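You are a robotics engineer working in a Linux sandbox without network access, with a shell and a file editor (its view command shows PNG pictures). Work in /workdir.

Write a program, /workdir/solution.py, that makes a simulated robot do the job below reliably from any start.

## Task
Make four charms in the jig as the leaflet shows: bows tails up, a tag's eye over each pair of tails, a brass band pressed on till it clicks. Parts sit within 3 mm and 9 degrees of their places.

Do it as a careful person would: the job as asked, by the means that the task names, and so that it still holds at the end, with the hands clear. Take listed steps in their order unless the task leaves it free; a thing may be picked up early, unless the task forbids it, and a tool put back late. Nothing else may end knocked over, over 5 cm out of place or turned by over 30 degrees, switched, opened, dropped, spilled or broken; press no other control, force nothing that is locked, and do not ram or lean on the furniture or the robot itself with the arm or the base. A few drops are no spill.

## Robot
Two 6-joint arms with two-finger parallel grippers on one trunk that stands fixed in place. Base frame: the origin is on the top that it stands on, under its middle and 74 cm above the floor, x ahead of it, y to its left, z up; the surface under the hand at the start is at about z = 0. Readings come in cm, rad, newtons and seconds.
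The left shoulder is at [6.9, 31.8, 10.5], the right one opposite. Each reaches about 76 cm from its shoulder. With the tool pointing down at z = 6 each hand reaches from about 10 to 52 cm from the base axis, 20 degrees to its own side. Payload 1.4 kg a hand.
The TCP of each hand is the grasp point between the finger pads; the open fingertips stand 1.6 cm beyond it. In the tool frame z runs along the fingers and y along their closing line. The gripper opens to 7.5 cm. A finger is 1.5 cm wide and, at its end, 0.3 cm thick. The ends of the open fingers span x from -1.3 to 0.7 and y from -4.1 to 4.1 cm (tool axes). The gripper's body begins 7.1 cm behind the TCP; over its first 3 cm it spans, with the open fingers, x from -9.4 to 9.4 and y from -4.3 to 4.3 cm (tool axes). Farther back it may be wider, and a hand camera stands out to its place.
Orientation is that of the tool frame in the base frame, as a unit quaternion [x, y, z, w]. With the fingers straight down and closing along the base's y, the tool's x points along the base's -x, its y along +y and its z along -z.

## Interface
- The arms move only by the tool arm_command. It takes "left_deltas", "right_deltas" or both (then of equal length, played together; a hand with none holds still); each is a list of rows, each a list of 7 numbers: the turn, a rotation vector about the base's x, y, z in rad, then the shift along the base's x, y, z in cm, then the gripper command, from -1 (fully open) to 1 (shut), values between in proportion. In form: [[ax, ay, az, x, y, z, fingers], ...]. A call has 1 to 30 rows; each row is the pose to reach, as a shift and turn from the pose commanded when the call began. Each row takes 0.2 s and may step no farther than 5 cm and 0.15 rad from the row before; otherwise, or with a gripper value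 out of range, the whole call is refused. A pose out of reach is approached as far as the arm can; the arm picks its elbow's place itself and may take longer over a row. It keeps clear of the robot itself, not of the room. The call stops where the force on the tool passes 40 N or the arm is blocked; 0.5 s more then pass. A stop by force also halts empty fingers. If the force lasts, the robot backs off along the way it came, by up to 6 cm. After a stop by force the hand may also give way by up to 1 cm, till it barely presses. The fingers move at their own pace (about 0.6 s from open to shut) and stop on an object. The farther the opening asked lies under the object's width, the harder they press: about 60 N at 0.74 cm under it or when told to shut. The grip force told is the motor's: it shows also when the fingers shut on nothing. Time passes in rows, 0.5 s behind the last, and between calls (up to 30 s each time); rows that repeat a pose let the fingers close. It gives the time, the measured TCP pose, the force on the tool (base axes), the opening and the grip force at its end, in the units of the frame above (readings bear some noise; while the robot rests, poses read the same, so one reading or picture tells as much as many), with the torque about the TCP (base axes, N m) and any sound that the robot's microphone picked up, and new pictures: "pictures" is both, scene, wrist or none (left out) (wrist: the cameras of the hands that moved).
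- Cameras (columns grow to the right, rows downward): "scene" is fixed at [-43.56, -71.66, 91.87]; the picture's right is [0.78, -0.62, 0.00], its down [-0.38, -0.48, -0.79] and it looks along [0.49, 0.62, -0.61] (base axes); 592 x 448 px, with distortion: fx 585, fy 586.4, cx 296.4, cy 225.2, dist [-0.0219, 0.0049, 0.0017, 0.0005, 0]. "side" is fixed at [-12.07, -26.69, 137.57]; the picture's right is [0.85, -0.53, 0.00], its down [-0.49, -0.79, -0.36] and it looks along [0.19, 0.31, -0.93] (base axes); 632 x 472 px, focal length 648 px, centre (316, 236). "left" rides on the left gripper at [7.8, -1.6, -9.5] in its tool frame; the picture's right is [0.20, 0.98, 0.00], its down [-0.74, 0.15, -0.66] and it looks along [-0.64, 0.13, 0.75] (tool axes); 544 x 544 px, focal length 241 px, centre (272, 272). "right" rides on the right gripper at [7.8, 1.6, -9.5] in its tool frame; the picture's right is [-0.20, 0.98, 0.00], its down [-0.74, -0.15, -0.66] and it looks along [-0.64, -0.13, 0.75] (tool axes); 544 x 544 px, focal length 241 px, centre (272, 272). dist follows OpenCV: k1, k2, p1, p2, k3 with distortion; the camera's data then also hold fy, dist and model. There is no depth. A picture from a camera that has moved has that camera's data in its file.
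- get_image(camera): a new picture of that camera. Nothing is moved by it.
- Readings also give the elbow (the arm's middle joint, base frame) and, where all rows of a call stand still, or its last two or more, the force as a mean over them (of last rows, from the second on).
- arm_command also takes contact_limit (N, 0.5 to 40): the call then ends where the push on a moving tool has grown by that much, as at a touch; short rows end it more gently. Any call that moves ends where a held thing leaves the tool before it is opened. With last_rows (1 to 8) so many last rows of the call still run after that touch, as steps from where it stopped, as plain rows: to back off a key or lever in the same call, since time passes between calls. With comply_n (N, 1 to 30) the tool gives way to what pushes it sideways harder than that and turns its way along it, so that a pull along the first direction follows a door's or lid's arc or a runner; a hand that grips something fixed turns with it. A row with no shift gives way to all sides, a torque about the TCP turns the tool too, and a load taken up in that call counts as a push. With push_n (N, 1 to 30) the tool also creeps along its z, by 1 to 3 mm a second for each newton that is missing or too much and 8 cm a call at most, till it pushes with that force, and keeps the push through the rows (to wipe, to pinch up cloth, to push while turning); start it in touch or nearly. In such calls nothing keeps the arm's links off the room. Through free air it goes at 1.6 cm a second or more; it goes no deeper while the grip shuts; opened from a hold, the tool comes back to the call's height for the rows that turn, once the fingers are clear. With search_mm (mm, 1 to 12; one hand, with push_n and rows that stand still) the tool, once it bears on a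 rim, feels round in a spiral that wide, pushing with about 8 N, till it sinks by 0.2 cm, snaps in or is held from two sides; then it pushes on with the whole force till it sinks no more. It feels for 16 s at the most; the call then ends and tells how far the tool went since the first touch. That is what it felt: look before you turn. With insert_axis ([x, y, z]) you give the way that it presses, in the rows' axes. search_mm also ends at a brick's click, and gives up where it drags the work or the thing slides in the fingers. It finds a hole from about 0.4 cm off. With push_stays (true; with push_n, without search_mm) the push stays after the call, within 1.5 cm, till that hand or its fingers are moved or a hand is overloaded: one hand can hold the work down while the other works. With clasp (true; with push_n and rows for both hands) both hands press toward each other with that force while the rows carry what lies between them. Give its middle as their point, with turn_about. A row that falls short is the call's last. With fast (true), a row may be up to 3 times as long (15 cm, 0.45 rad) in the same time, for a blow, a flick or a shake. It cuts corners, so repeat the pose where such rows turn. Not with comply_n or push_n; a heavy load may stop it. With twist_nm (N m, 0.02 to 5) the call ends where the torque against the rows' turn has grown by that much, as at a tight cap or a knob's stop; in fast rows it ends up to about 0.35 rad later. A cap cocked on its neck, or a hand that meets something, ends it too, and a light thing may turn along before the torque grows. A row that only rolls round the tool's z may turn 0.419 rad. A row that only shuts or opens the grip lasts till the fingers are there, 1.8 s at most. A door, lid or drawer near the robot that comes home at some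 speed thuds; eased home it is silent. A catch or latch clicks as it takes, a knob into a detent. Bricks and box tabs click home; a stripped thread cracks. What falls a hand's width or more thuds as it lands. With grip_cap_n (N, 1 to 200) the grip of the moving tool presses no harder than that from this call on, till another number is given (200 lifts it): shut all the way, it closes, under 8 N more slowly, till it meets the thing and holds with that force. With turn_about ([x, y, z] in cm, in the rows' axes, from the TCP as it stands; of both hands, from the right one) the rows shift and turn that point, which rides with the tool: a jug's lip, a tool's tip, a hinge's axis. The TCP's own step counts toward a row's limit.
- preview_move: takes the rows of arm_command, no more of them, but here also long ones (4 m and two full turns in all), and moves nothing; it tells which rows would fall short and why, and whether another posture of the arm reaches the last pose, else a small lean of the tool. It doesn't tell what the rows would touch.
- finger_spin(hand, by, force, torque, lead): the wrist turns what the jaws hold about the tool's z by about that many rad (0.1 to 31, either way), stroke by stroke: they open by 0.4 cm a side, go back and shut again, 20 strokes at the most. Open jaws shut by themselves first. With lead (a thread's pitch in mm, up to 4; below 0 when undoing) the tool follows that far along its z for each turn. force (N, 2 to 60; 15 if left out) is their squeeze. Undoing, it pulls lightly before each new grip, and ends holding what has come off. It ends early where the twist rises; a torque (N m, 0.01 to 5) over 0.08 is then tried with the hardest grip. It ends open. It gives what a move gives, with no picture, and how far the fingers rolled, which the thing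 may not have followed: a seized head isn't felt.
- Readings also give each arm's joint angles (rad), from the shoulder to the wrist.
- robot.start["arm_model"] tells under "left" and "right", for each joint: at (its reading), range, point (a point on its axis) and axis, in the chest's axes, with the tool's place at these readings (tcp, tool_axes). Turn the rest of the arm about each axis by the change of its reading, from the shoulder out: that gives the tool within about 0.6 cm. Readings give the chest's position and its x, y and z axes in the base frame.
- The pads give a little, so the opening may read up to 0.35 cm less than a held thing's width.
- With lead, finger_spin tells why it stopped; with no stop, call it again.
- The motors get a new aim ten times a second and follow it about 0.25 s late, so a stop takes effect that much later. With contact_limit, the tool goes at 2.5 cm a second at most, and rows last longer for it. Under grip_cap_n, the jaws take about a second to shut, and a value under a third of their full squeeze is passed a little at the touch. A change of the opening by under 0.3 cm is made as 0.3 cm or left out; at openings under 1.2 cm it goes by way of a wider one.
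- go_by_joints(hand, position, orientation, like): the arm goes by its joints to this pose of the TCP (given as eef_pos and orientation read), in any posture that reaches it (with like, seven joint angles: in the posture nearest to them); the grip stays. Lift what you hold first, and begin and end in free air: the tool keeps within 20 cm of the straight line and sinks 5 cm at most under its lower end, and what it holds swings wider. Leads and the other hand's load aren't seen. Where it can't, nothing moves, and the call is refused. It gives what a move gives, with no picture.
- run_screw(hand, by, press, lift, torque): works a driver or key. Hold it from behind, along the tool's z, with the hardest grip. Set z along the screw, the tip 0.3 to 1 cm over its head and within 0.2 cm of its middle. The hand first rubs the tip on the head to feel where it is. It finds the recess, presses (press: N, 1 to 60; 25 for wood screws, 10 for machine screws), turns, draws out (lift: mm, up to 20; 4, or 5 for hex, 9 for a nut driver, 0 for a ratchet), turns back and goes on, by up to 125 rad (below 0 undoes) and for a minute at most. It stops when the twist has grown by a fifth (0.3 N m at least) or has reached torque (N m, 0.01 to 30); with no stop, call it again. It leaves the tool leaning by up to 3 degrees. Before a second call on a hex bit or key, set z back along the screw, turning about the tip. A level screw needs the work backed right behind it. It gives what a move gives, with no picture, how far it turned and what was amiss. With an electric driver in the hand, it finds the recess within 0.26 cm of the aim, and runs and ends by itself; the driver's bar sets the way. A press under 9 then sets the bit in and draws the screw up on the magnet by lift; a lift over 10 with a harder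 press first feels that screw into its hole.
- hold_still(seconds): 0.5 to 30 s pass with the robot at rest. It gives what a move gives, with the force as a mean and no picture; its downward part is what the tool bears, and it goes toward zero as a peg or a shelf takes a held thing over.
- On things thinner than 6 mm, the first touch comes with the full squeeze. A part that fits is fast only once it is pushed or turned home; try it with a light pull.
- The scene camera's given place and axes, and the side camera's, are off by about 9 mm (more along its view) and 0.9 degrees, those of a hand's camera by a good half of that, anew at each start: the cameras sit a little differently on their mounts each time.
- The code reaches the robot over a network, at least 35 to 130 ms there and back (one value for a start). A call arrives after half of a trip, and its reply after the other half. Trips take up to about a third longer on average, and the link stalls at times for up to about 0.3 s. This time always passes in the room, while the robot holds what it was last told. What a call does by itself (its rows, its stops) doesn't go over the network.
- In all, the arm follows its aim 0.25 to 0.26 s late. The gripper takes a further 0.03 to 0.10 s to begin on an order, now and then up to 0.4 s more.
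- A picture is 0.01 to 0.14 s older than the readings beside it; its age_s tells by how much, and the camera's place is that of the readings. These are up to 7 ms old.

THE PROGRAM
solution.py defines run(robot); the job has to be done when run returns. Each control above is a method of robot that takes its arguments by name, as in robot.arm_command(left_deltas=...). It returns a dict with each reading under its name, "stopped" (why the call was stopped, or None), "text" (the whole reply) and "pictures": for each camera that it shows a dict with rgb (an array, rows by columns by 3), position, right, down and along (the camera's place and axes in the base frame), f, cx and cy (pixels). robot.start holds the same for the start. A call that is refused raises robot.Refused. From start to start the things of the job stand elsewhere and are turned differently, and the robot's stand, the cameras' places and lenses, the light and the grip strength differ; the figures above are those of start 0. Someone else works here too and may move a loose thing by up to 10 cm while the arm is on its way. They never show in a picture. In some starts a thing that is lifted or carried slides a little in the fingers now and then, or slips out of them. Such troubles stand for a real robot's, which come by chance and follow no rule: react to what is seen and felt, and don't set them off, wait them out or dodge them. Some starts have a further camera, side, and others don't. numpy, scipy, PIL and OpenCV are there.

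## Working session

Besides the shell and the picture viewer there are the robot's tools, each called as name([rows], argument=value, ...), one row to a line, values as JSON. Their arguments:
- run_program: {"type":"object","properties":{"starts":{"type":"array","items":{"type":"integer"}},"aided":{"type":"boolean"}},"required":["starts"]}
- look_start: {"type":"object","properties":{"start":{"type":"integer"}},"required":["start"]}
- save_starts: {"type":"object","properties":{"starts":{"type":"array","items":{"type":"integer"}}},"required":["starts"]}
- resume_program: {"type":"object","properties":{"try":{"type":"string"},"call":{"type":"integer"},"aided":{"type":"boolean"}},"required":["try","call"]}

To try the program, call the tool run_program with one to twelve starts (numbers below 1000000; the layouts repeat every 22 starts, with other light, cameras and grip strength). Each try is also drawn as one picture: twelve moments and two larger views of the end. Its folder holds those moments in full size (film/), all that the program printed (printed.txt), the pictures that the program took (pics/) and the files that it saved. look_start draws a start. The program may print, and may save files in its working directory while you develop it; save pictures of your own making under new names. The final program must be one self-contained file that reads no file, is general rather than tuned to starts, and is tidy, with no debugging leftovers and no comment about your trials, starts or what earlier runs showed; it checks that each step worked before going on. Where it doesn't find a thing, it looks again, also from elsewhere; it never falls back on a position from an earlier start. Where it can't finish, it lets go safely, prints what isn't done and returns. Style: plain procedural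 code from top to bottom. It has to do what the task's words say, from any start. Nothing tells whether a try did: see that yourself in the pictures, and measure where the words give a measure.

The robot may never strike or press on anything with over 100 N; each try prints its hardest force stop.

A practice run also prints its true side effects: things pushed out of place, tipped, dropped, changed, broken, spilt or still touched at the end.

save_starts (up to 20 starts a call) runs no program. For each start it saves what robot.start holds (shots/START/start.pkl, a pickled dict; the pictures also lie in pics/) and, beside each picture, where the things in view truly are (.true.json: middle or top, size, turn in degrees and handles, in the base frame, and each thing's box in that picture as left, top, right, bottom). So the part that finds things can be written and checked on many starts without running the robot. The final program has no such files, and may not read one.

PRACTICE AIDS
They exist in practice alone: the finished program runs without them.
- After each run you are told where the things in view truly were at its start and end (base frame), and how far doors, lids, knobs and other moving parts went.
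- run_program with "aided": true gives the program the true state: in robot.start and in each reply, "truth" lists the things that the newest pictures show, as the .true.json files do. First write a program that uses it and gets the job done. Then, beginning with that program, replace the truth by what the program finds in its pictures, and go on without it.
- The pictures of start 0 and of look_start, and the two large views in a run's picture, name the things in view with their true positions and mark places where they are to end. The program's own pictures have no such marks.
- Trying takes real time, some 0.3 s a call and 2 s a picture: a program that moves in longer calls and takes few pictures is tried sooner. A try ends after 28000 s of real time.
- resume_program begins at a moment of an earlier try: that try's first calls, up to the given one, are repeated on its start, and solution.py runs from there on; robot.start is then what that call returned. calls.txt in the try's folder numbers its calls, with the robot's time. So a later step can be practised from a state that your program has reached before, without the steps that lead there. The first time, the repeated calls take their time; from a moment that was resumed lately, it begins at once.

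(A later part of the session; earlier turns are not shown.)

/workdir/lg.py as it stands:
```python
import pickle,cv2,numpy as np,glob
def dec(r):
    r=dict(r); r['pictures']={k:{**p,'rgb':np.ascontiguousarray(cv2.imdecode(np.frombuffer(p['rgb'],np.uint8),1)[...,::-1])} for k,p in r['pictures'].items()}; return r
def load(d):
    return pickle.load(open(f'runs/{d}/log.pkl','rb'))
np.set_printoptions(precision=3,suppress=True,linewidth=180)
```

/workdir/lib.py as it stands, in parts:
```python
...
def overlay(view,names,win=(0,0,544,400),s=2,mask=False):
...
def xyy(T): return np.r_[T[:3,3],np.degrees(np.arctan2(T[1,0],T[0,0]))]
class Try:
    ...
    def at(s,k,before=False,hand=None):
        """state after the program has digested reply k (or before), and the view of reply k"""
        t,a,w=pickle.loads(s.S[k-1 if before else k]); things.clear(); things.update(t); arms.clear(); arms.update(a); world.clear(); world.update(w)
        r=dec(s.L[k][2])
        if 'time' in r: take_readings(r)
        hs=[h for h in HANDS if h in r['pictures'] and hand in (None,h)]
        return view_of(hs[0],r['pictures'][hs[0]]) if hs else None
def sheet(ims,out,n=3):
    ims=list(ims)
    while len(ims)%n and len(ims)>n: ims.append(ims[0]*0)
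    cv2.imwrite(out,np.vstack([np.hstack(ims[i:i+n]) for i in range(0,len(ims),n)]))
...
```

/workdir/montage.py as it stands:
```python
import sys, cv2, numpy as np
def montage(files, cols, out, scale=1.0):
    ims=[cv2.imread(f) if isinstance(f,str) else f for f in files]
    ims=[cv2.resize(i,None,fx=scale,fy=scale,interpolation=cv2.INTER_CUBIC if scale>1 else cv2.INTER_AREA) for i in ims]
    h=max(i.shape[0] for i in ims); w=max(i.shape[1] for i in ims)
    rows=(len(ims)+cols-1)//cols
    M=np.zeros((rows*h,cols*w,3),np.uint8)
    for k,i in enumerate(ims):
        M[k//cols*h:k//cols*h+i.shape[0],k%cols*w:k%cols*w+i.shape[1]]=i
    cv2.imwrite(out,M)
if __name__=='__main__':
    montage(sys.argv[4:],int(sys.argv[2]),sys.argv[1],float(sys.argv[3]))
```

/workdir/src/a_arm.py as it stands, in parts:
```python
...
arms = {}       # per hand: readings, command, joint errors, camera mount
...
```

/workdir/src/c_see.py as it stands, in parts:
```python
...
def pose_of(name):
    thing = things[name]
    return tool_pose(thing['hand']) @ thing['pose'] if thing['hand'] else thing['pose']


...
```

```bash
cd /workdir && for s in 3 6 11 12; do echo "== $s"; awk '$1<=13' runs/010_start$s/trace.txt | grep -v "align leaflet\|travel\|mount" | cut -c1-170 | awk '!/ 0 0.0 0.0/' | head -42; done
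```

```text
== 3
6 align jig 395 0.85 0.1 [ 0.008 -0.013 -0.024  0.054 -0.171  0.292] [0.002 0.004 0.002 0.023 0.014 0.028]
6 align jig 369 0.98 5.8 [-0.021 -0.016 -0.008 -0.071 -1.386 -0.192] [0.002 0.004 0.001 0.011 0.012 0.024]
6 align jig 372 0.86 1.4 [ 0.019  0.029 -0.024 -0.737  0.316 -1.18 ] [0.003 0.007 0.001 0.017 0.079 0.057]
6 align jig 372 0.83 8.9 [ 0.012  0.     0.001  0.672  0.611 -0.261] [0.003 0.005 0.003 0.054 0.098 0.074]
6 align jig 318 1.0 6.7 [-0.011  0.006 -0.006 -0.069 -0.455 -0.333] [0.003 0.004 0.001 0.009 0.014 0.027]
6 align jig 99 1.0 7.2 [ 0.002 -0.002  0.012 -0.063  0.164  0.043] [0.003 0.004 0.001 0.019 0.01  0.059]
6 align jig 0 0.0 1733.9 [-0.228 -0.011 -0.161 -4.264 -7.53  11.064] [0.007 0.012 0.007 0.52  0.311 0.346]
6 fixture leaflet 0.8909797 [40.5 -7.5]
8 edges 47.0 -78.5
8 fixture holder 0.80924845 [15.  2.]
8 align holder 60 1.0 2.9 [ 0.007 -0.005  0.018 -0.612 -0.051  0.241] [0.005 0.005 0.003 0.038 0.106 0.113]
8 align holder 114 0.98 2.4 [-0.005 -0.001 -0.001  0.072 -0.067  0.106] [0.004 0.004 0.003 0.015 0.032 0.043]
8 align holder 67 0.97 7.5 [-0.001 -0.     0.002  0.581 -0.148 -0.189] [0.004 0.005 0.002 0.049 0.038 0.106]
8 align holder 139 0.98 4.1 [0.001 0.01  0.003 0.01  0.234 0.015] [0.004 0.004 0.002 0.022 0.018 0.039]
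8 fixture rest 0.885189 [ 19.5 -44. ]
8 align rest 50 1.0 0.3 [ 0.001  0.001  0.025  0.164  0.308 -0.015] [0.004 0.009 0.001 0.015 0.03  0.069]
8 align rest 8 1.0 0.9 [-0.003 -0.001 -0.004 -0.36  -0.133  0.23 ] [0.003 0.006 0.007 0.065 0.17  0.09 ]
8 align rest 112 0.99 5.9 [-0.003  0.009 -0.013 -0.432 -0.189  0.152] [0.002 0.005 0.001 0.008 0.016 0.023]
8 align rest 13 1.0 0.6 [ 0.003  0.002 -0.003 -0.316  0.054 -0.198] [0.003 0.005 0.006 0.073 0.157 0.09 ]
8 align rest 126 1.0 5.6 [-0.005  0.008 -0.008 -0.388 -0.034 -0.007] [0.003 0.004 0.001 0.008 0.008 0.023]
8 align rest 71 0.99 2.6 [-0.003 -0.004  0.004  0.227 -0.09   0.111] [0.003 0.004 0.002 0.011 0.019 0.031]
8 bands [(array([ 15.7, -12.8,   0. ]), 1), (array([ 31.8, -23.1,   0. ]), 5), (array([ 32.3, -43.6,   0. ]), 3), (array([ 32.5, -54.1,   0. ]), 4)]
8 plan bow 1 0 right 0.33527903112648394 [-0.  0. -1.] 0.4
9 plan bow 1 0 right 0.33527903112648394 [-0.  0. -1.] 0.4
10 align jig 125 0.94 2.2 [ 0.004  0.002 -0.002  0.13   0.077 -0.015] [0.003 0.003 0.002 0.051 0.035 0.064]
10 align holder 151 1.0 20.6 [-0.     0.009  0.002 -0.22   0.016  0.322] [0.002 0.003 0.002 0.009 0.029 0.032]
10 align bow 1 27 0.56 1.4 [ 0.002 -0.011 -0.     0.092 -0.084 -0.004] [0.01  0.009 0.02  0.031 0.078 0.039]
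11 align jig 29 0.79 0.3 [-0.     0.001 -0.002 -0.003 -0.021  0.01 ] [0.003 0.004 0.003 0.041 0.048 0.097]
11 align holder 147 0.96 2.9 [-0.002  0.003 -0.003  0.004  0.02   0.135] [0.002 0.003 0.001 0.008 0.013 0.02 ]
11 align bow 1 27 0.78 2.0 [ 0.     0.002 -0.001  0.025 -0.023 -0.019] [0.01  0.007 0.02  0.029 0.047 0.025]
11 miss [ 4.738  8.731 -0.232] [-1.5 -1.3  2. ] ['holder', 'bow 1'] None
12 align jig 28 0.89 32.3 [-0.003 -0.003 -0.007  0.223 -0.104  0.116] [0.003 0.003 0.002 0.034 0.031 0.064]
12 align holder 147 0.93 1.0 [-0.002  0.001  0.    -0.006  0.001  0.025] [0.002 0.003 0.001 0.007 0.012 0.018]
12 align bow 1 27 0.78 0.1 [-0.     0.001 -0.     0.004  0.003 -0.004] [0.009 0.007 0.02  0.026 0.044 0.023]
12 miss [ 4.743  8.733 -2.419] [-1.7 -0.5  1.5] ['holder', 'bow 1'] None
13 align jig 27 0.81 25.5 [-0.002 -0.003 -0.005  0.219 -0.094  0.118] [0.003 0.003 0.002 0.035 0.032 0.062]
13 align holder 147 0.96 1.0 [-0.002  0.     0.002 -0.028 -0.011  0.005] [0.002 0.003 0.001 0.007 0.012 0.017]
13 align bow 1 27 0.78 0.8 [-0.002  0.003  0.    -0.009 -0.018 -0.006] [0.009 0.006 0.02  0.026 0.043 0.023]
13 miss [ 4.726  8.655 -2.377] [-0.4 -0.6  2.2] ['holder', 'bow 1'] None
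== 6
6 align jig 390 0.87 0.8 [ 0.02   0.026 -0.011  0.503 -0.259 -0.242] [0.002 0.004 0.002 0.019 0.012 0.028]
6 align jig 367 0.88 7.4 [-0.036  0.044  0.088  0.275  0.168  0.748] [0.003 0.007 0.001 0.022 0.082 0.053]
6 align jig 342 1.0 4.6 [ 0.002 -0.006 -0.008  0.541 -0.104 -0.038] [0.002 0.004 0.001 0.01  0.013 0.025]
6 align jig 372 0.81 3.6 [ 0.009  0.009  0.003  0.126  0.237 -0.558] [0.003 0.005 0.002 0.047 0.1   0.072]
6 align jig 317 1.0 5.7 [-0.006 -0.001 -0.007  0.327 -0.466 -0.092] [0.003 0.004 0.001 0.009 0.016 0.028]
6 align jig 139 1.0 0.8 [ 0.    -0.001 -0.001  0.17   0.003  0.014] [0.003 0.004 0.001 0.013 0.012 0.04 ]
6 align jig 0 0.0 14856.2 [-0.126 -0.903 -0.519 -1.457 -5.714 15.513] [0.007 0.012 0.007 0.524 0.308 0.347]
6 fixture leaflet 0.8535641 [ 47. -14.]
8 edges 48.0 -79.0
8 fixture holder 0.8213073 [23.  11.5]
8 align holder 22 0.0 0.0 [0. 0. 0. 0. 0. 0.] [0.006 0.011 0.061 1.094 1.039 0.209]
8 align holder 82 0.99 10.3 [ 0.     0.011  0.037  0.611 -0.065  0.549] [0.005 0.007 0.002 0.016 0.026 0.054]
8 align holder 138 0.98 7.9 [ 0.001  0.008 -0.004 -0.606 -0.453  0.103] [0.002 0.004 0.003 0.022 0.051 0.045]
8 align holder 136 0.95 7.1 [-0.004  0.005  0.006 -0.676 -0.05  -0.119] [0.003 0.003 0.003 0.047 0.058 0.057]
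8 align holder 107 0.95 2.5 [ 0.004  0.005 -0.005 -0.346  0.025 -0.026] [0.003 0.004 0.002 0.009 0.018 0.03 ]
8 align holder 151 0.97 5.0 [ 0.014  0.008  0.005 -0.245  0.589 -0.135] [0.003 0.004 0.002 0.018 0.013 0.034]
8 fixture rest 0.87181926 [ 17.5 -47. ]
8 align rest 28 1.0 0.5 [ 0.     0.001 -0.042 -0.226  0.09  -0.005] [0.006 0.009 0.003 0.052 0.055 0.14 ]
8 align rest 62 0.9 3.3 [-0.005 -0.009 -0.044 -0.385 -0.113  0.089] [0.005 0.008 0.003 0.067 0.049 0.143]
8 align rest 130 0.99 3.4 [-0.008 -0.005  0.002  0.448 -0.169  0.148] [0.003 0.005 0.001 0.007 0.009 0.025]
8 align rest 80 1.0 5.1 [-0.001 -0.005  0.007  0.383 -0.05   0.076] [0.003 0.004 0.001 0.01  0.012 0.024]
8 bands [(array([ 32.5, -20.6,   0. ]), 5), (array([ 32.5, -17.2,   0. ]), 6), (array([ 38.6, -44.6,   0. ]), 3), (array([ 17.4, -64.2,   0. ]), 1)]
8 plan bow 2 0 right 0.3735274496402464 [ 0.  0. -1.] 0.4
9 align jig 230 0.93 11.2 [ 0.     0.002  0.002 -0.361  0.328 -0.327] [0.003 0.003 0.001 0.012 0.019 0.026]
9 align holder 142 0.97 9.1 [ 0.003  0.005  0.    -0.213 -0.089  0.116] [0.002 0.003 0.001 0.007 0.01  0.016]
9 align bow 2 27 0.81 3.0 [ 0.012  0.013  0.    -0.107 -0.009  0.003] [0.008 0.008 0.02  0.031 0.033 0.024]
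10 align jig 230 0.93 3.5 [ 0.    -0.002 -0.001 -0.032  0.062 -0.07 ] [0.002 0.003 0.001 0.011 0.018 0.023]
10 align holder 142 0.98 7.7 [ 0.003  0.002 -0.    -0.006  0.03   0.12 ] [0.002 0.002 0.001 0.007 0.009 0.015]
10 align bow 2 27 0.81 1.4 [ 0.005  0.004  0.    -0.01  -0.002 -0.001] [0.008 0.008 0.02  0.03  0.031 0.023]
10 miss [-6.236  4.13  -3.221] [ 6.8 -5.8 -0.1] ['jig', 'holder', 'bow 2'] None
11 align jig 230 0.94 1.5 [-0.003 -0.001  0.    -0.024 -0.025 -0.02 ] [0.002 0.002 0.001 0.011 0.017 0.022]
11 align holder 142 0.99 2.4 [ 0.     0.003 -0.    -0.011  0.013  0.047] [0.002 0.002 0.001 0.007 0.008 0.015]
11 align bow 2 27 0.85 1.1 [ 0.004  0.003  0.    -0.004  0.009  0.   ] [0.008 0.008 0.02  0.03  0.029 0.023]
11 miss [-6.242  4.114 -5.417] [ 7.2 -4.8  0.4] ['jig', 'holder', 'bow 2'] None
12 align jig 230 0.95 1.5 [-0.002 -0.002 -0.    -0.011  0.005 -0.024] [0.002 0.002 0.001 0.011 0.017 0.021]
12 align holder 142 0.98 2.0 [ 0.     0.002 -0.    -0.007  0.014  0.038] [0.002 0.002 0.001 0.006 0.008 0.014]
12 align bow 2 27 0.85 0.3 [ 0.002  0.001  0.    -0.006  0.004 -0.   ] [0.007 0.008 0.02  0.03  0.029 0.022]
12 miss [-6.239  4.109 -5.415] [ 7.5 -5.2 -0.9] ['jig', 'holder', 'bow 2'] None
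13 align jig 230 0.93 1.0 [-0.001 -0.002 -0.     0.003  0.004 -0.012] [0.002 0.002 0.001 0.011 0.017 0.021]
13 align holder 142 0.97 1.5 [-0.     0.002 -0.     0.002  0.003  0.03 ] [0.002 0.002 0.001 0.006 0.008 0.014]
13 align bow 2 27 0.89 0.2 [ 0.001  0.     0.     0.001 -0.004 -0.001] [0.007 0.008 0.02  0.03  0.028 0.022]
13 miss [-6.225  4.111 -5.405] [ 8.2 -3.9  0.1] ['jig', 'holder', 'bow 2'] None
== 11
6 align jig 410 0.85 2.2 [ 0.036  0.042  0.048  0.509 -0.173 -0.39 ] [0.003 0.005 0.002 0.023 0.014 0.034]
6 align jig 404 0.86 1.2 [ 0.023 -0.02  -0.02   0.552  0.802 -1.154] [0.003 0.007 0.001 0.024 0.093 0.068]
6 align jig 362 0.99 2.8 [-0.001 -0.013 -0.007  0.227 -0.153 -0.011] [0.002 0.004 0.001 0.011 0.013 0.026]
6 align jig 306 0.97 4.2 [-0.009  0.001 -0.006  0.026 -0.385 -0.138] [0.003 0.004 0.001 0.01  0.016 0.029]
6 align jig 283 0.8 1.6 [ 0.002 -0.003 -0.004  0.159 -0.015 -0.018] [0.004 0.005 0.003 0.055 0.1   0.08 ]
6 align jig 134 0.98 2.2 [-0.001 -0.008 -0.005  0.257 -0.045  0.002] [0.003 0.004 0.001 0.015 0.012 0.046]
6 align jig 0 0.0 26696.1 [-0.122 -0.289 -0.165 -5.889 21.165 24.954] [0.007 0.012 0.007 0.519 0.311 0.354]
6 fixture leaflet 0.8743924 [41.5 -6. ]
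8 edges 47.0 -79.5
8 fixture holder 0.9018029 [17.   6.5]
8 align holder 52 0.94 10.5 [-0.012 -0.015 -0.026 -0.112  0.336  0.458] [0.006 0.007 0.002 0.019 0.06  0.108]
8 align holder 89 0.92 6.7 [-0.    -0.004 -0.005  0.968 -0.318  0.17 ] [0.004 0.004 0.003 0.033 0.035 0.056]
8 align holder 71 0.97 0.9 [-0.004  0.003  0.001 -0.117 -0.178 -0.038] [0.004 0.004 0.003 0.056 0.035 0.07 ]
8 align holder 102 0.99 3.5 [ 0.002 -0.004 -0.005  0.052  0.11   0.189] [0.004 0.004 0.002 0.009 0.03  0.042]
8 align holder 154 1.0 3.9 [ 0.008 -0.001 -0.003  0.125  0.373  0.075] [0.004 0.004 0.002 0.01  0.021 0.038]
8 fixture rest 0.8874534 [ 32. -45.]
8 align rest 128 1.0 0.6 [-0.001  0.003 -0.028  0.348 -0.266 -0.006] [0.003 0.003 0.001 0.012 0.023 0.036]
8 align rest 36 1.0 5.2 [ 0.003  0.005  0.013  0.101  0.283 -0.16 ] [0.004 0.004 0.003 0.079 0.056 0.089]
8 align rest 103 0.96 3.4 [-0.006  0.005  0.    -0.448 -0.262  0.264] [0.002 0.004 0.004 0.038 0.128 0.057]
8 align rest 109 1.0 2.5 [-0.003  0.009  0.003 -0.151 -0.005  0.025] [0.002 0.003 0.002 0.02  0.026 0.04 ]
8 align rest 112 0.93 6.5 [-0.007  0.009  0.001 -0.231 -0.059 -0.031] [0.003 0.003 0.002 0.025 0.01  0.04 ]
8 align rest 123 1.0 4.0 [-0.007  0.003  0.003  0.021 -0.115  0.055] [0.003 0.002 0.002 0.016 0.008 0.028]
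8 bands [(array([ 28.3, -25.1,   0.8]), 6), (array([ 13.4, -10.3,   0. ]), 2), (array([ 32.4, -27.1,   0. ]), 5), (array([ 35.5, -31.7,   0. ]), 5)]
8 plan bow 4 0 right 0.2837771572474573 [ 0.  0. -1.] 0.4
9 align jig 214 0.86 3.5 [ 0.006 -0.001 -0.009  0.052  0.125 -0.153] [0.003 0.003 0.002 0.016 0.02  0.031]
9 align holder 101 0.99 22.5 [ 0.009  0.001  0.001  0.15  -0.019  0.336] [0.002 0.003 0.001 0.007 0.007 0.014]
9 align bow 4 27 1.0 0.3 [ 0.003  0.     0.    -0.112  0.023  0.   ] [0.005 0.01  0.02  0.043 0.016 0.023]
10 align jig 214 0.88 1.4 [-0.001 -0.001  0.003  0.006  0.016  0.   ] [0.002 0.003 0.001 0.014 0.017 0.025]
10 align holder 101 0.99 10.2 [-0.     0.001  0.003 -0.069  0.048  0.091] [0.002 0.003 0.001 0.007 0.007 0.013]
10 align bow 4 27 1.0 1.0 [ 0.001 -0.     0.    -0.023  0.012 -0.001] [0.004 0.01  0.02  0.041 0.014 0.022]
10 miss [-3.065  2.587 -2.523] [-0.2 -1.9 -1.5] ['jig', 'holder', 'bow 4'] None
11 align jig 213 0.85 0.3 [-0.001 -0.     0.001  0.001  0.003 -0.   ] [0.002 0.002 0.001 0.012 0.012 0.019]
11 align holder 101 0.99 1.6 [-0.002  0.001  0.    -0.007  0.001  0.012] [0.002 0.003 0.001 0.006 0.006 0.011]
11 align bow 4 27 1.0 0.2 [-0.    -0.     0.    -0.007  0.001 -0.   ] [0.004 0.01  0.02  0.04  0.012 0.02 ]
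11 miss [-3.071  2.586 -4.718] [-1.7 -3.  -0.9] ['jig', 'holder', 'bow 4'] None
12 align jig 213 0.85 0.2 [-0.    -0.     0.001  0.011  0.002 -0.01 ] [0.002 0.002 0.001 0.013 0.016 0.022]
12 align holder 101 0.99 1.8 [-0.002  0.001  0.    -0.001  0.003  0.027] [0.002 0.002 0.001 0.007 0.007 0.013]
12 align bow 4 27 1.0 0.1 [ 0.001  0.     0.    -0.003  0.002  0.   ] [0.004 0.01  0.02  0.04  0.012 0.022]
12 miss [-3.08   2.584 -4.712] [-0.5 -2.6 -0.6] ['jig', 'holder', 'bow 4'] None
13 align jig 213 0.84 0.1 [-0.    -0.     0.    -0.    -0.    -0.004] [0.002 0.002 0.001 0.011 0.011 0.017]
13 align holder 101 0.99 1.3 [-0.002  0.001 -0.    -0.001 -0.003  0.006] [0.002 0.002 0.001 0.006 0.006 0.011]
13 align bow 4 27 1.0 0.0 [ 0.     0.     0.    -0.001 -0.001  0.001] [0.003 0.01  0.02  0.04  0.011 0.019]
== 12
6 align jig 397 0.91 0.9 [ 0.035 -0.022  0.037 -0.037 -0.383  0.264] [0.003 0.005 0.002 0.022 0.013 0.029]
6 align jig 374 1.0 4.3 [-0.017 -0.016 -0.004 -0.003 -1.125 -0.1  ] [0.002 0.004 0.001 0.01  0.012 0.024]
6 align jig 314 1.0 5.8 [-0.006  0.004 -0.01  -0.042 -0.44  -0.076] [0.003 0.004 0.001 0.009 0.016 0.027]
6 align jig 401 0.83 23.4 [ 0.095 -0.029 -0.024  2.919  2.808 -2.952] [0.004 0.008 0.003 0.068 0.111 0.105]
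6 align jig 401 0.87 12.8 [-0.012  0.027 -0.004 -1.236 -0.526  0.688] [0.002 0.005 0.001 0.016 0.073 0.049]
6 align jig 117 1.0 2.3 [-0.    -0.007  0.005  0.217  0.053  0.08 ] [0.003 0.004 0.001 0.016 0.012 0.054]
6 align jig 0 0.0 16.0 [ 0.003 -0.03   0.012  1.871  0.166  0.047] [0.006 0.011 0.006 0.477 0.283 0.32 ]
6 fixture leaflet 0.8850665 [ 44.5 -13.5]
8 edges 47.0 -79.5
8 fixture holder 0.86392844 [15.5  9.5]
8 align holder 6 0.83 0.5 [-0.     0.001  0.04  -0.228 -0.017  0.004] [0.006 0.01  0.011 0.082 1.024 0.24 ]
8 align holder 52 0.96 6.1 [ 0.012 -0.004  0.035 -0.43   0.202  0.567] [0.006 0.006 0.002 0.012 0.137 0.184]
8 align holder 53 1.0 1.7 [ 0.003  0.001  0.003 -0.116 -0.129  0.228] [0.005 0.004 0.003 0.018 0.046 0.053]
8 align holder 29 1.0 4.4 [ 0.005 -0.002 -0.001  0.228  0.56   0.023] [0.004 0.006 0.002 0.018 0.083 0.123]
8 align holder 154 0.97 23.4 [ 0.003  0.011 -0.001  0.574  0.761  0.44 ] [0.004 0.005 0.002 0.01  0.01  0.029]
8 fixture rest 0.86507505 [ 30. -46.]
8 align rest 127 0.94 1.7 [-0.005  0.003 -0.038  0.244  0.371  0.03 ] [0.003 0.003 0.002 0.017 0.02  0.04 ]
8 align rest 36 0.97 5.7 [ 0.001  0.006  0.007 -0.442  0.175 -0.168] [0.005 0.003 0.002 0.052 0.029 0.067]
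8 align rest 99 0.98 1.6 [-0.001  0.008 -0.    -0.523 -0.147 -0.207] [0.002 0.003 0.004 0.075 0.135 0.065]
8 align rest 111 0.98 4.3 [-0.009  0.008 -0.007 -0.346 -0.366  0.029] [0.003 0.003 0.002 0.024 0.021 0.043]
8 align rest 100 0.95 2.8 [-0.003  0.005 -0.002 -0.154 -0.313  0.11 ] [0.003 0.003 0.004 0.096 0.125 0.061]
8 align rest 120 1.0 6.8 [-0.007  0.007  0.004 -0.006 -0.275 -0.053] [0.003 0.003 0.002 0.019 0.011 0.028]
8 align rest 121 1.0 3.1 [-0.005 -0.002  0.001  0.26  -0.183  0.077] [0.003 0.002 0.002 0.014 0.01  0.024]
8 bands [(array([ 24.2, -19.2,   0.8]), 5), (array([ -0.1, -52.2,   0. ]), 1), (array([35.7, -7.9,  0. ]), 4), (array([ 18.7, -63.1,   0. ]), 1)]
8 plan bow 4 0 right 0.34706416957606645 [ 0.  0. -1.] 0.4
9 align jig 375 1.0 13.2 [ 0.005 -0.    -0.001 -0.276  0.483 -0.288] [0.002 0.003 0.001 0.011 0.02  0.026]
9 align holder 34 0.94 4.1 [ 0.     0.     0.005 -0.167  0.182  0.021] [0.003 0.004 0.001 0.01  0.01  0.08 ]
9 MOVED holder
9 fixture holder 0.39126274 [66.  25.5]
9 plan bow 4 0 right 0.3471296643914939 [ 0.  0. -1.] 0.4
10 align jig 374 0.99 0.9 [-0.001 -0.002  0.001 -0.002  0.013 -0.03 ] [0.002 0.003 0.001 0.01  0.018 0.023]
10 align holder 36 0.94 4.7 [-0.     0.     0.006 -0.186  0.171  0.015] [0.003 0.004 0.001 0.009 0.01  0.069]
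10 MOVED holder
10 fixture holder 0.38570645 [66.5 24.5]
10 plan bow 4 0 right 0.34711434635719607 [ 0.  0. -1.] 0.4
11 align jig 374 0.99 1.3 [-0.    -0.001 -0.    -0.033  0.016 -0.022] [0.002 0.003 0.001 0.01  0.018 0.022]
11 align holder 36 0.94 4.2 [-0.     0.     0.005 -0.173  0.181  0.013] [0.003 0.003 0.001 0.009 0.01  0.064]
11 MOVED holder
11 fixture holder 0.3899686 [66.  25.5]
11 plan bow 4 0 right 0.3471045880205271 [ 0.  0. -1.] 0.4
12 align jig 374 0.99 0.9 [-0.    -0.002  0.001  0.04   0.013 -0.006] [0.002 0.003 0.001 0.01  0.018 0.022]
12 align holder 36 0.94 4.7 [-0.     0.     0.006 -0.198  0.158  0.012] [0.003 0.003 0.001 0.009 0.01  0.062]
```

```bash
cd /workdir && python3 - <<'E'
from lib import *
ims=[]
for s,ks in ((3,(10,16)),(6,(9,16)),(11,(9,16)),(12,(9,10))):
    T=Try(f'010_start{s}')
    for k in ks:
        v=T.at(k); 
        im=overlay(v,list(things),(72,30,472,350),1); cv2.putText(im,f'{s}:{k}',(4,18),0,.6,(0,255,255),2); ims.append(im)
        print(s,k,xyy(pose_of('holder')),arms[v['hand']]['bias'])
sheet(ims,'v/a.png',4)
E
```

```text
3 10 [ 14.728   2.294   0.006 -33.308] [-0.017  0.009  0.003  0.006 -0.014  0.077]
3 16 [ 14.744   2.343   0.01  -33.295] [-0.015  0.008  0.005  0.004 -0.013  0.079]
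6 9 [23.177 11.034  0.006 12.096] [-0.002  0.01  -0.002  0.004  0.027 -0.046]
6 16 [23.173 11.01   0.018 12.133] [-0.001  0.011 -0.002  0.004  0.029 -0.046]
11 9 [17.069  6.827  0.01  28.751] [ 0.004  0.011 -0.002  0.017  0.044  0.019]
11 16 [17.083  6.831  0.022 28.766] [ 0.004  0.011 -0.002  0.016  0.044  0.019]
12 9 [15.655  9.302  0.004 -4.379] [-0.06   0.007  0.009  0.03  -0.013  0.065]
12 10 [15.652  9.29   0.004 -4.379] [-0.06   0.006  0.009  0.03  -0.013  0.064]
```

View /workdir/v/a.png

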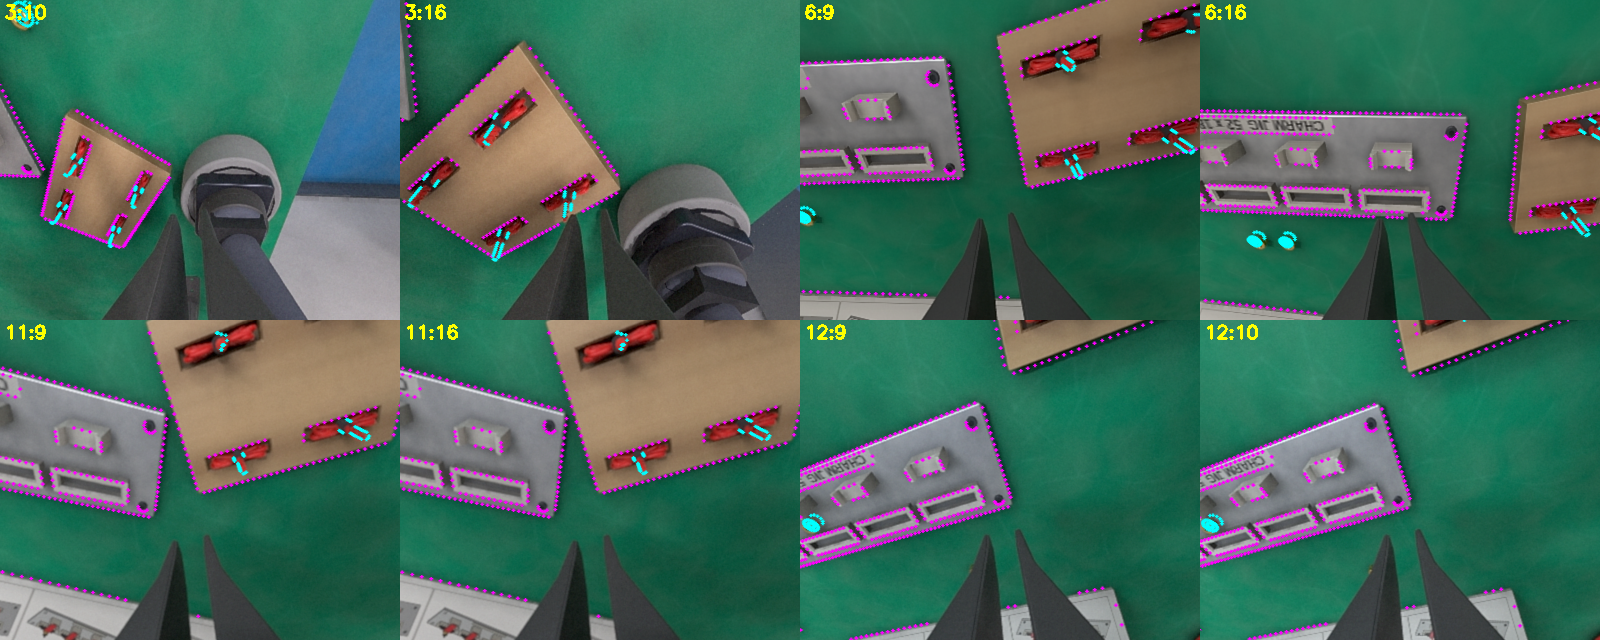

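```bash
cd /workdir && ls && wc -l src/*.py && cat src/a_arm.py
```

```text
ba1.py
ba3.py
cu.py
dev.py
ef.py
exp_head.py
exp_plan.py
geo.py
jf.py
kin2.py
km.py
lay.py
lg.py
lib.py
mk.py
montage.py
old
pics
replay.py
runs
shots
solution.py
src
start0
t1.py
t2.py
t3.py
v
x1.py
x2.py
x3.py
  163 src/a_arm.py
  131 src/b_shapes.py
  314 src/c_see.py
  171 src/d_plan.py
  149 src/e_find.py
  197 src/f_job.py
 1125 total
"""Makes four bow charms in the jig: bow, tag, brass band, in the leaflet's order.

Lengths are in cm and angles in rad; a pose is a 4 x 4 matrix. The hand cameras
match the edges of known shapes, and one Kalman filter turns these matches into
the places of the things and the errors of the arms' joints.
"""
import cv2
import numpy as np
from scipy.spatial.transform import Rotation

HANDS = ('left', 'right')
SIDE = {'left': 1, 'right': -1}
DEG = np.pi / 180
EYE = np.eye(4)
inv = np.linalg.inv
norm = np.linalg.norm

world = {}      # the robot, its last reply and the filter's covariance
arms = {}       # per hand: readings, command, joint errors, camera mount
things = {}     # per thing: kind, pose, and the hand that holds it, if any


# ---------------------------------------------------------------- poses

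def shift(x=0.0, y=0.0, z=0.0):
    T = np.eye(4)
    T[:3, 3] = x, y, z
    return T


def turn(axis, angle):
    i, j = {'x': (1, 2), 'y': (2, 0), 'z': (0, 1)}[axis]
    T = np.eye(4)
    T[i, i] = T[j, j] = np.cos(angle)
    T[j, i] = np.sin(angle)
    T[i, j] = -T[j, i]
    return T


def to_pose(v):
    """The pose with rotation vector v[:3] and position v[3:]."""
    T = shift(*v[3:])
    T[:3, :3] = cv2.Rodrigues(np.array(v[:3], float))[0]
    return T


def to_vector(T):
    return np.r_[Rotation.from_matrix(T[:3, :3]).as_rotvec(), T[:3, 3]]


def apply(T, points):
    return np.asarray(points, float) @ T[:3, :3].T + T[:3, 3]


def yaw_of(T):
    return np.arctan2(-T[0, 1], T[1, 1])


def downward(yaw=0.0, lean=0.0):
    """Fingers down; at yaw 0 the camera is on the robot's side, and lean > 0 lowers it."""
    return turn('z', yaw) @ turn('y', np.pi - lean)


# ---------------------------------------------------------------- arms

UPPER, FORE, BEND, DROP = 26.41, 25.22, 0.2402, 7.4
WRIST = np.array([-4.4, 0, -16.63])
LIMITS = np.array([[-2.5, 2.5], [-1.536, 2.059], [0.035, 3.054],
                   [-1.536, 1.536], [0.035, 3.107], [-2.059, 2.059]])


def base_of(hand):
    return np.array([6.0, 30.0 * SIDE[hand], 10.5])


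def links(hand, q):
    """The frames of the shoulder, the elbow, the forearm's end and the tool."""
    shoulder = shift(*base_of(hand)) @ turn('z', q[0]) @ shift(x=2)
    elbow = shoulder @ turn('y', q[1]) @ shift(z=UPPER)
    end = elbow @ turn('y', q[2] - BEND) @ shift(z=FORE)
    wrist = end @ turn('y', q[3] + BEND) @ shift(z=DROP)
    tool = wrist @ turn('x', q[4] - np.pi / 2) @ turn('z', q[5]) @ shift(*-WRIST)
    return shoulder, elbow, end, tool


def forward(hand, q):
    return links(hand, q)[3]


def joints(hand, T):
    """The joint angles for a tool pose; out of reach, those of the stretched arm."""
    w = apply(T, WRIST) - base_of(hand)
    swing = np.arctan2(w[1], w[0])
    M = turn('z', -swing) @ T
    pitch = np.arctan2(M[0, 2], M[2, 2]) % (2 * np.pi)
    r = np.hypot(w[0], w[1]) - 2 - DROP * np.sin(pitch)
    z = w[2] - DROP * np.cos(pitch)
    fold = np.arccos(np.clip((r * r + z * z - UPPER ** 2 - FORE ** 2) / (2 * UPPER * FORE), -1, 1))
    lift = np.arctan2(r, z) - np.arctan2(FORE * np.sin(fold), UPPER + FORE * np.cos(fold))
    return np.array([swing, lift, fold + BEND, pitch - lift - fold - BEND,
                     np.arccos(np.clip(M[1, 2], -1, 1)), np.arctan2(M[1, 0], M[1, 1])])


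def grip_for(gap):
    return float(np.clip(1 - gap / 3.76, -1, 1))


def take_readings(reply):
    world['reply'] = reply
    for hand in HANDS:
        read = shift(*reply[hand + '_eef_pos'])
        read[:3, :3] = Rotation.from_quat(reply[hand + '_orientation']).as_matrix()
        arms[hand].update(read=read, q=joints(hand, read), gap=reply[hand + '_finger_gap'],
                          force=np.array(reply[hand + '_contact_force']))


def play(paths, **options):
    """Sends each hand in paths through its list of poses, given in the motors' terms."""
    count = max(len(path) for path in paths.values())
    for first in range(0, count, 30):
        last = min(first + 30, count)
        rows = {}
        for hand, path in paths.items():
            arm = arms[hand]
            part = [path[min(k, len(path) - 1)] for k in range(first, last)]
            rows[hand + '_deltas'] = [[*map(float, to_vector(T @ inv(arm['aim']))[:3]),
                                       *map(float, (T - arm['aim'])[:3, 3]), arm['grip']] for T in part]
            arm['aim'] = part[-1]
        wanted = {k: v for k, v in options.items() if k != 'pictures' or last == count}
        reply = world['robot'].arm_command(**rows, **wanted)
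        take_readings(reply)
        if reply['stopped']:
            for hand in paths:
                arms[hand]['aim'] = arms[hand]['read']
            break
    return reply


def joint_path(hand, stops, pace=1.0):
    """Rows that take the arm through these joint angles, easing in and out."""
    q = [joints(hand, arms[hand]['aim']), *stops]
    q = np.vstack([np.linspace(a, b, 25) for a, b in zip(q, q[1:])])
    poses = [forward(hand, row) for row in q]
    steps = [to_vector(inv(a) @ b) for a, b in zip(poses, poses[1:])]
    way = np.cumsum([0] + [max(norm(s[:3]) / 0.145, norm(s[3:]) / 4.8, 1e-9) / pace for s in steps])
    count = int(np.ceil(way[-1])) + 1
    speed = np.minimum(1, np.minimum(np.arange(count) + 0.5, np.arange(count)[::-1] + 0.5))
    marks = np.cumsum(speed) / speed.sum() * way[-1]
    return [forward(hand, [np.interp(m, way, column) for column in q.T]) for m in marks]


def line_path(hand, goal, step=2.0):
    """Rows that take the command straight to goal."""
    aim = arms[hand]['aim']
    v = to_vector(inv(aim) @ goal)
    count = int(np.ceil(max(norm(v[:3]) / 0.1, norm(v[3:]) / step, 1e-9)))
    return [aim @ to_pose(v * (k + 1) / count) for k in range(count)]


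def polar(hand, swing, radius, height, lean=0.0):
    """The joint angles of a pose that faces away from the arm's base."""
    T = shift(*base_of(hand)[:2], height) @ turn('z', swing) @ shift(x=radius) @ downward(0, lean)
    return joints(hand, T)
```

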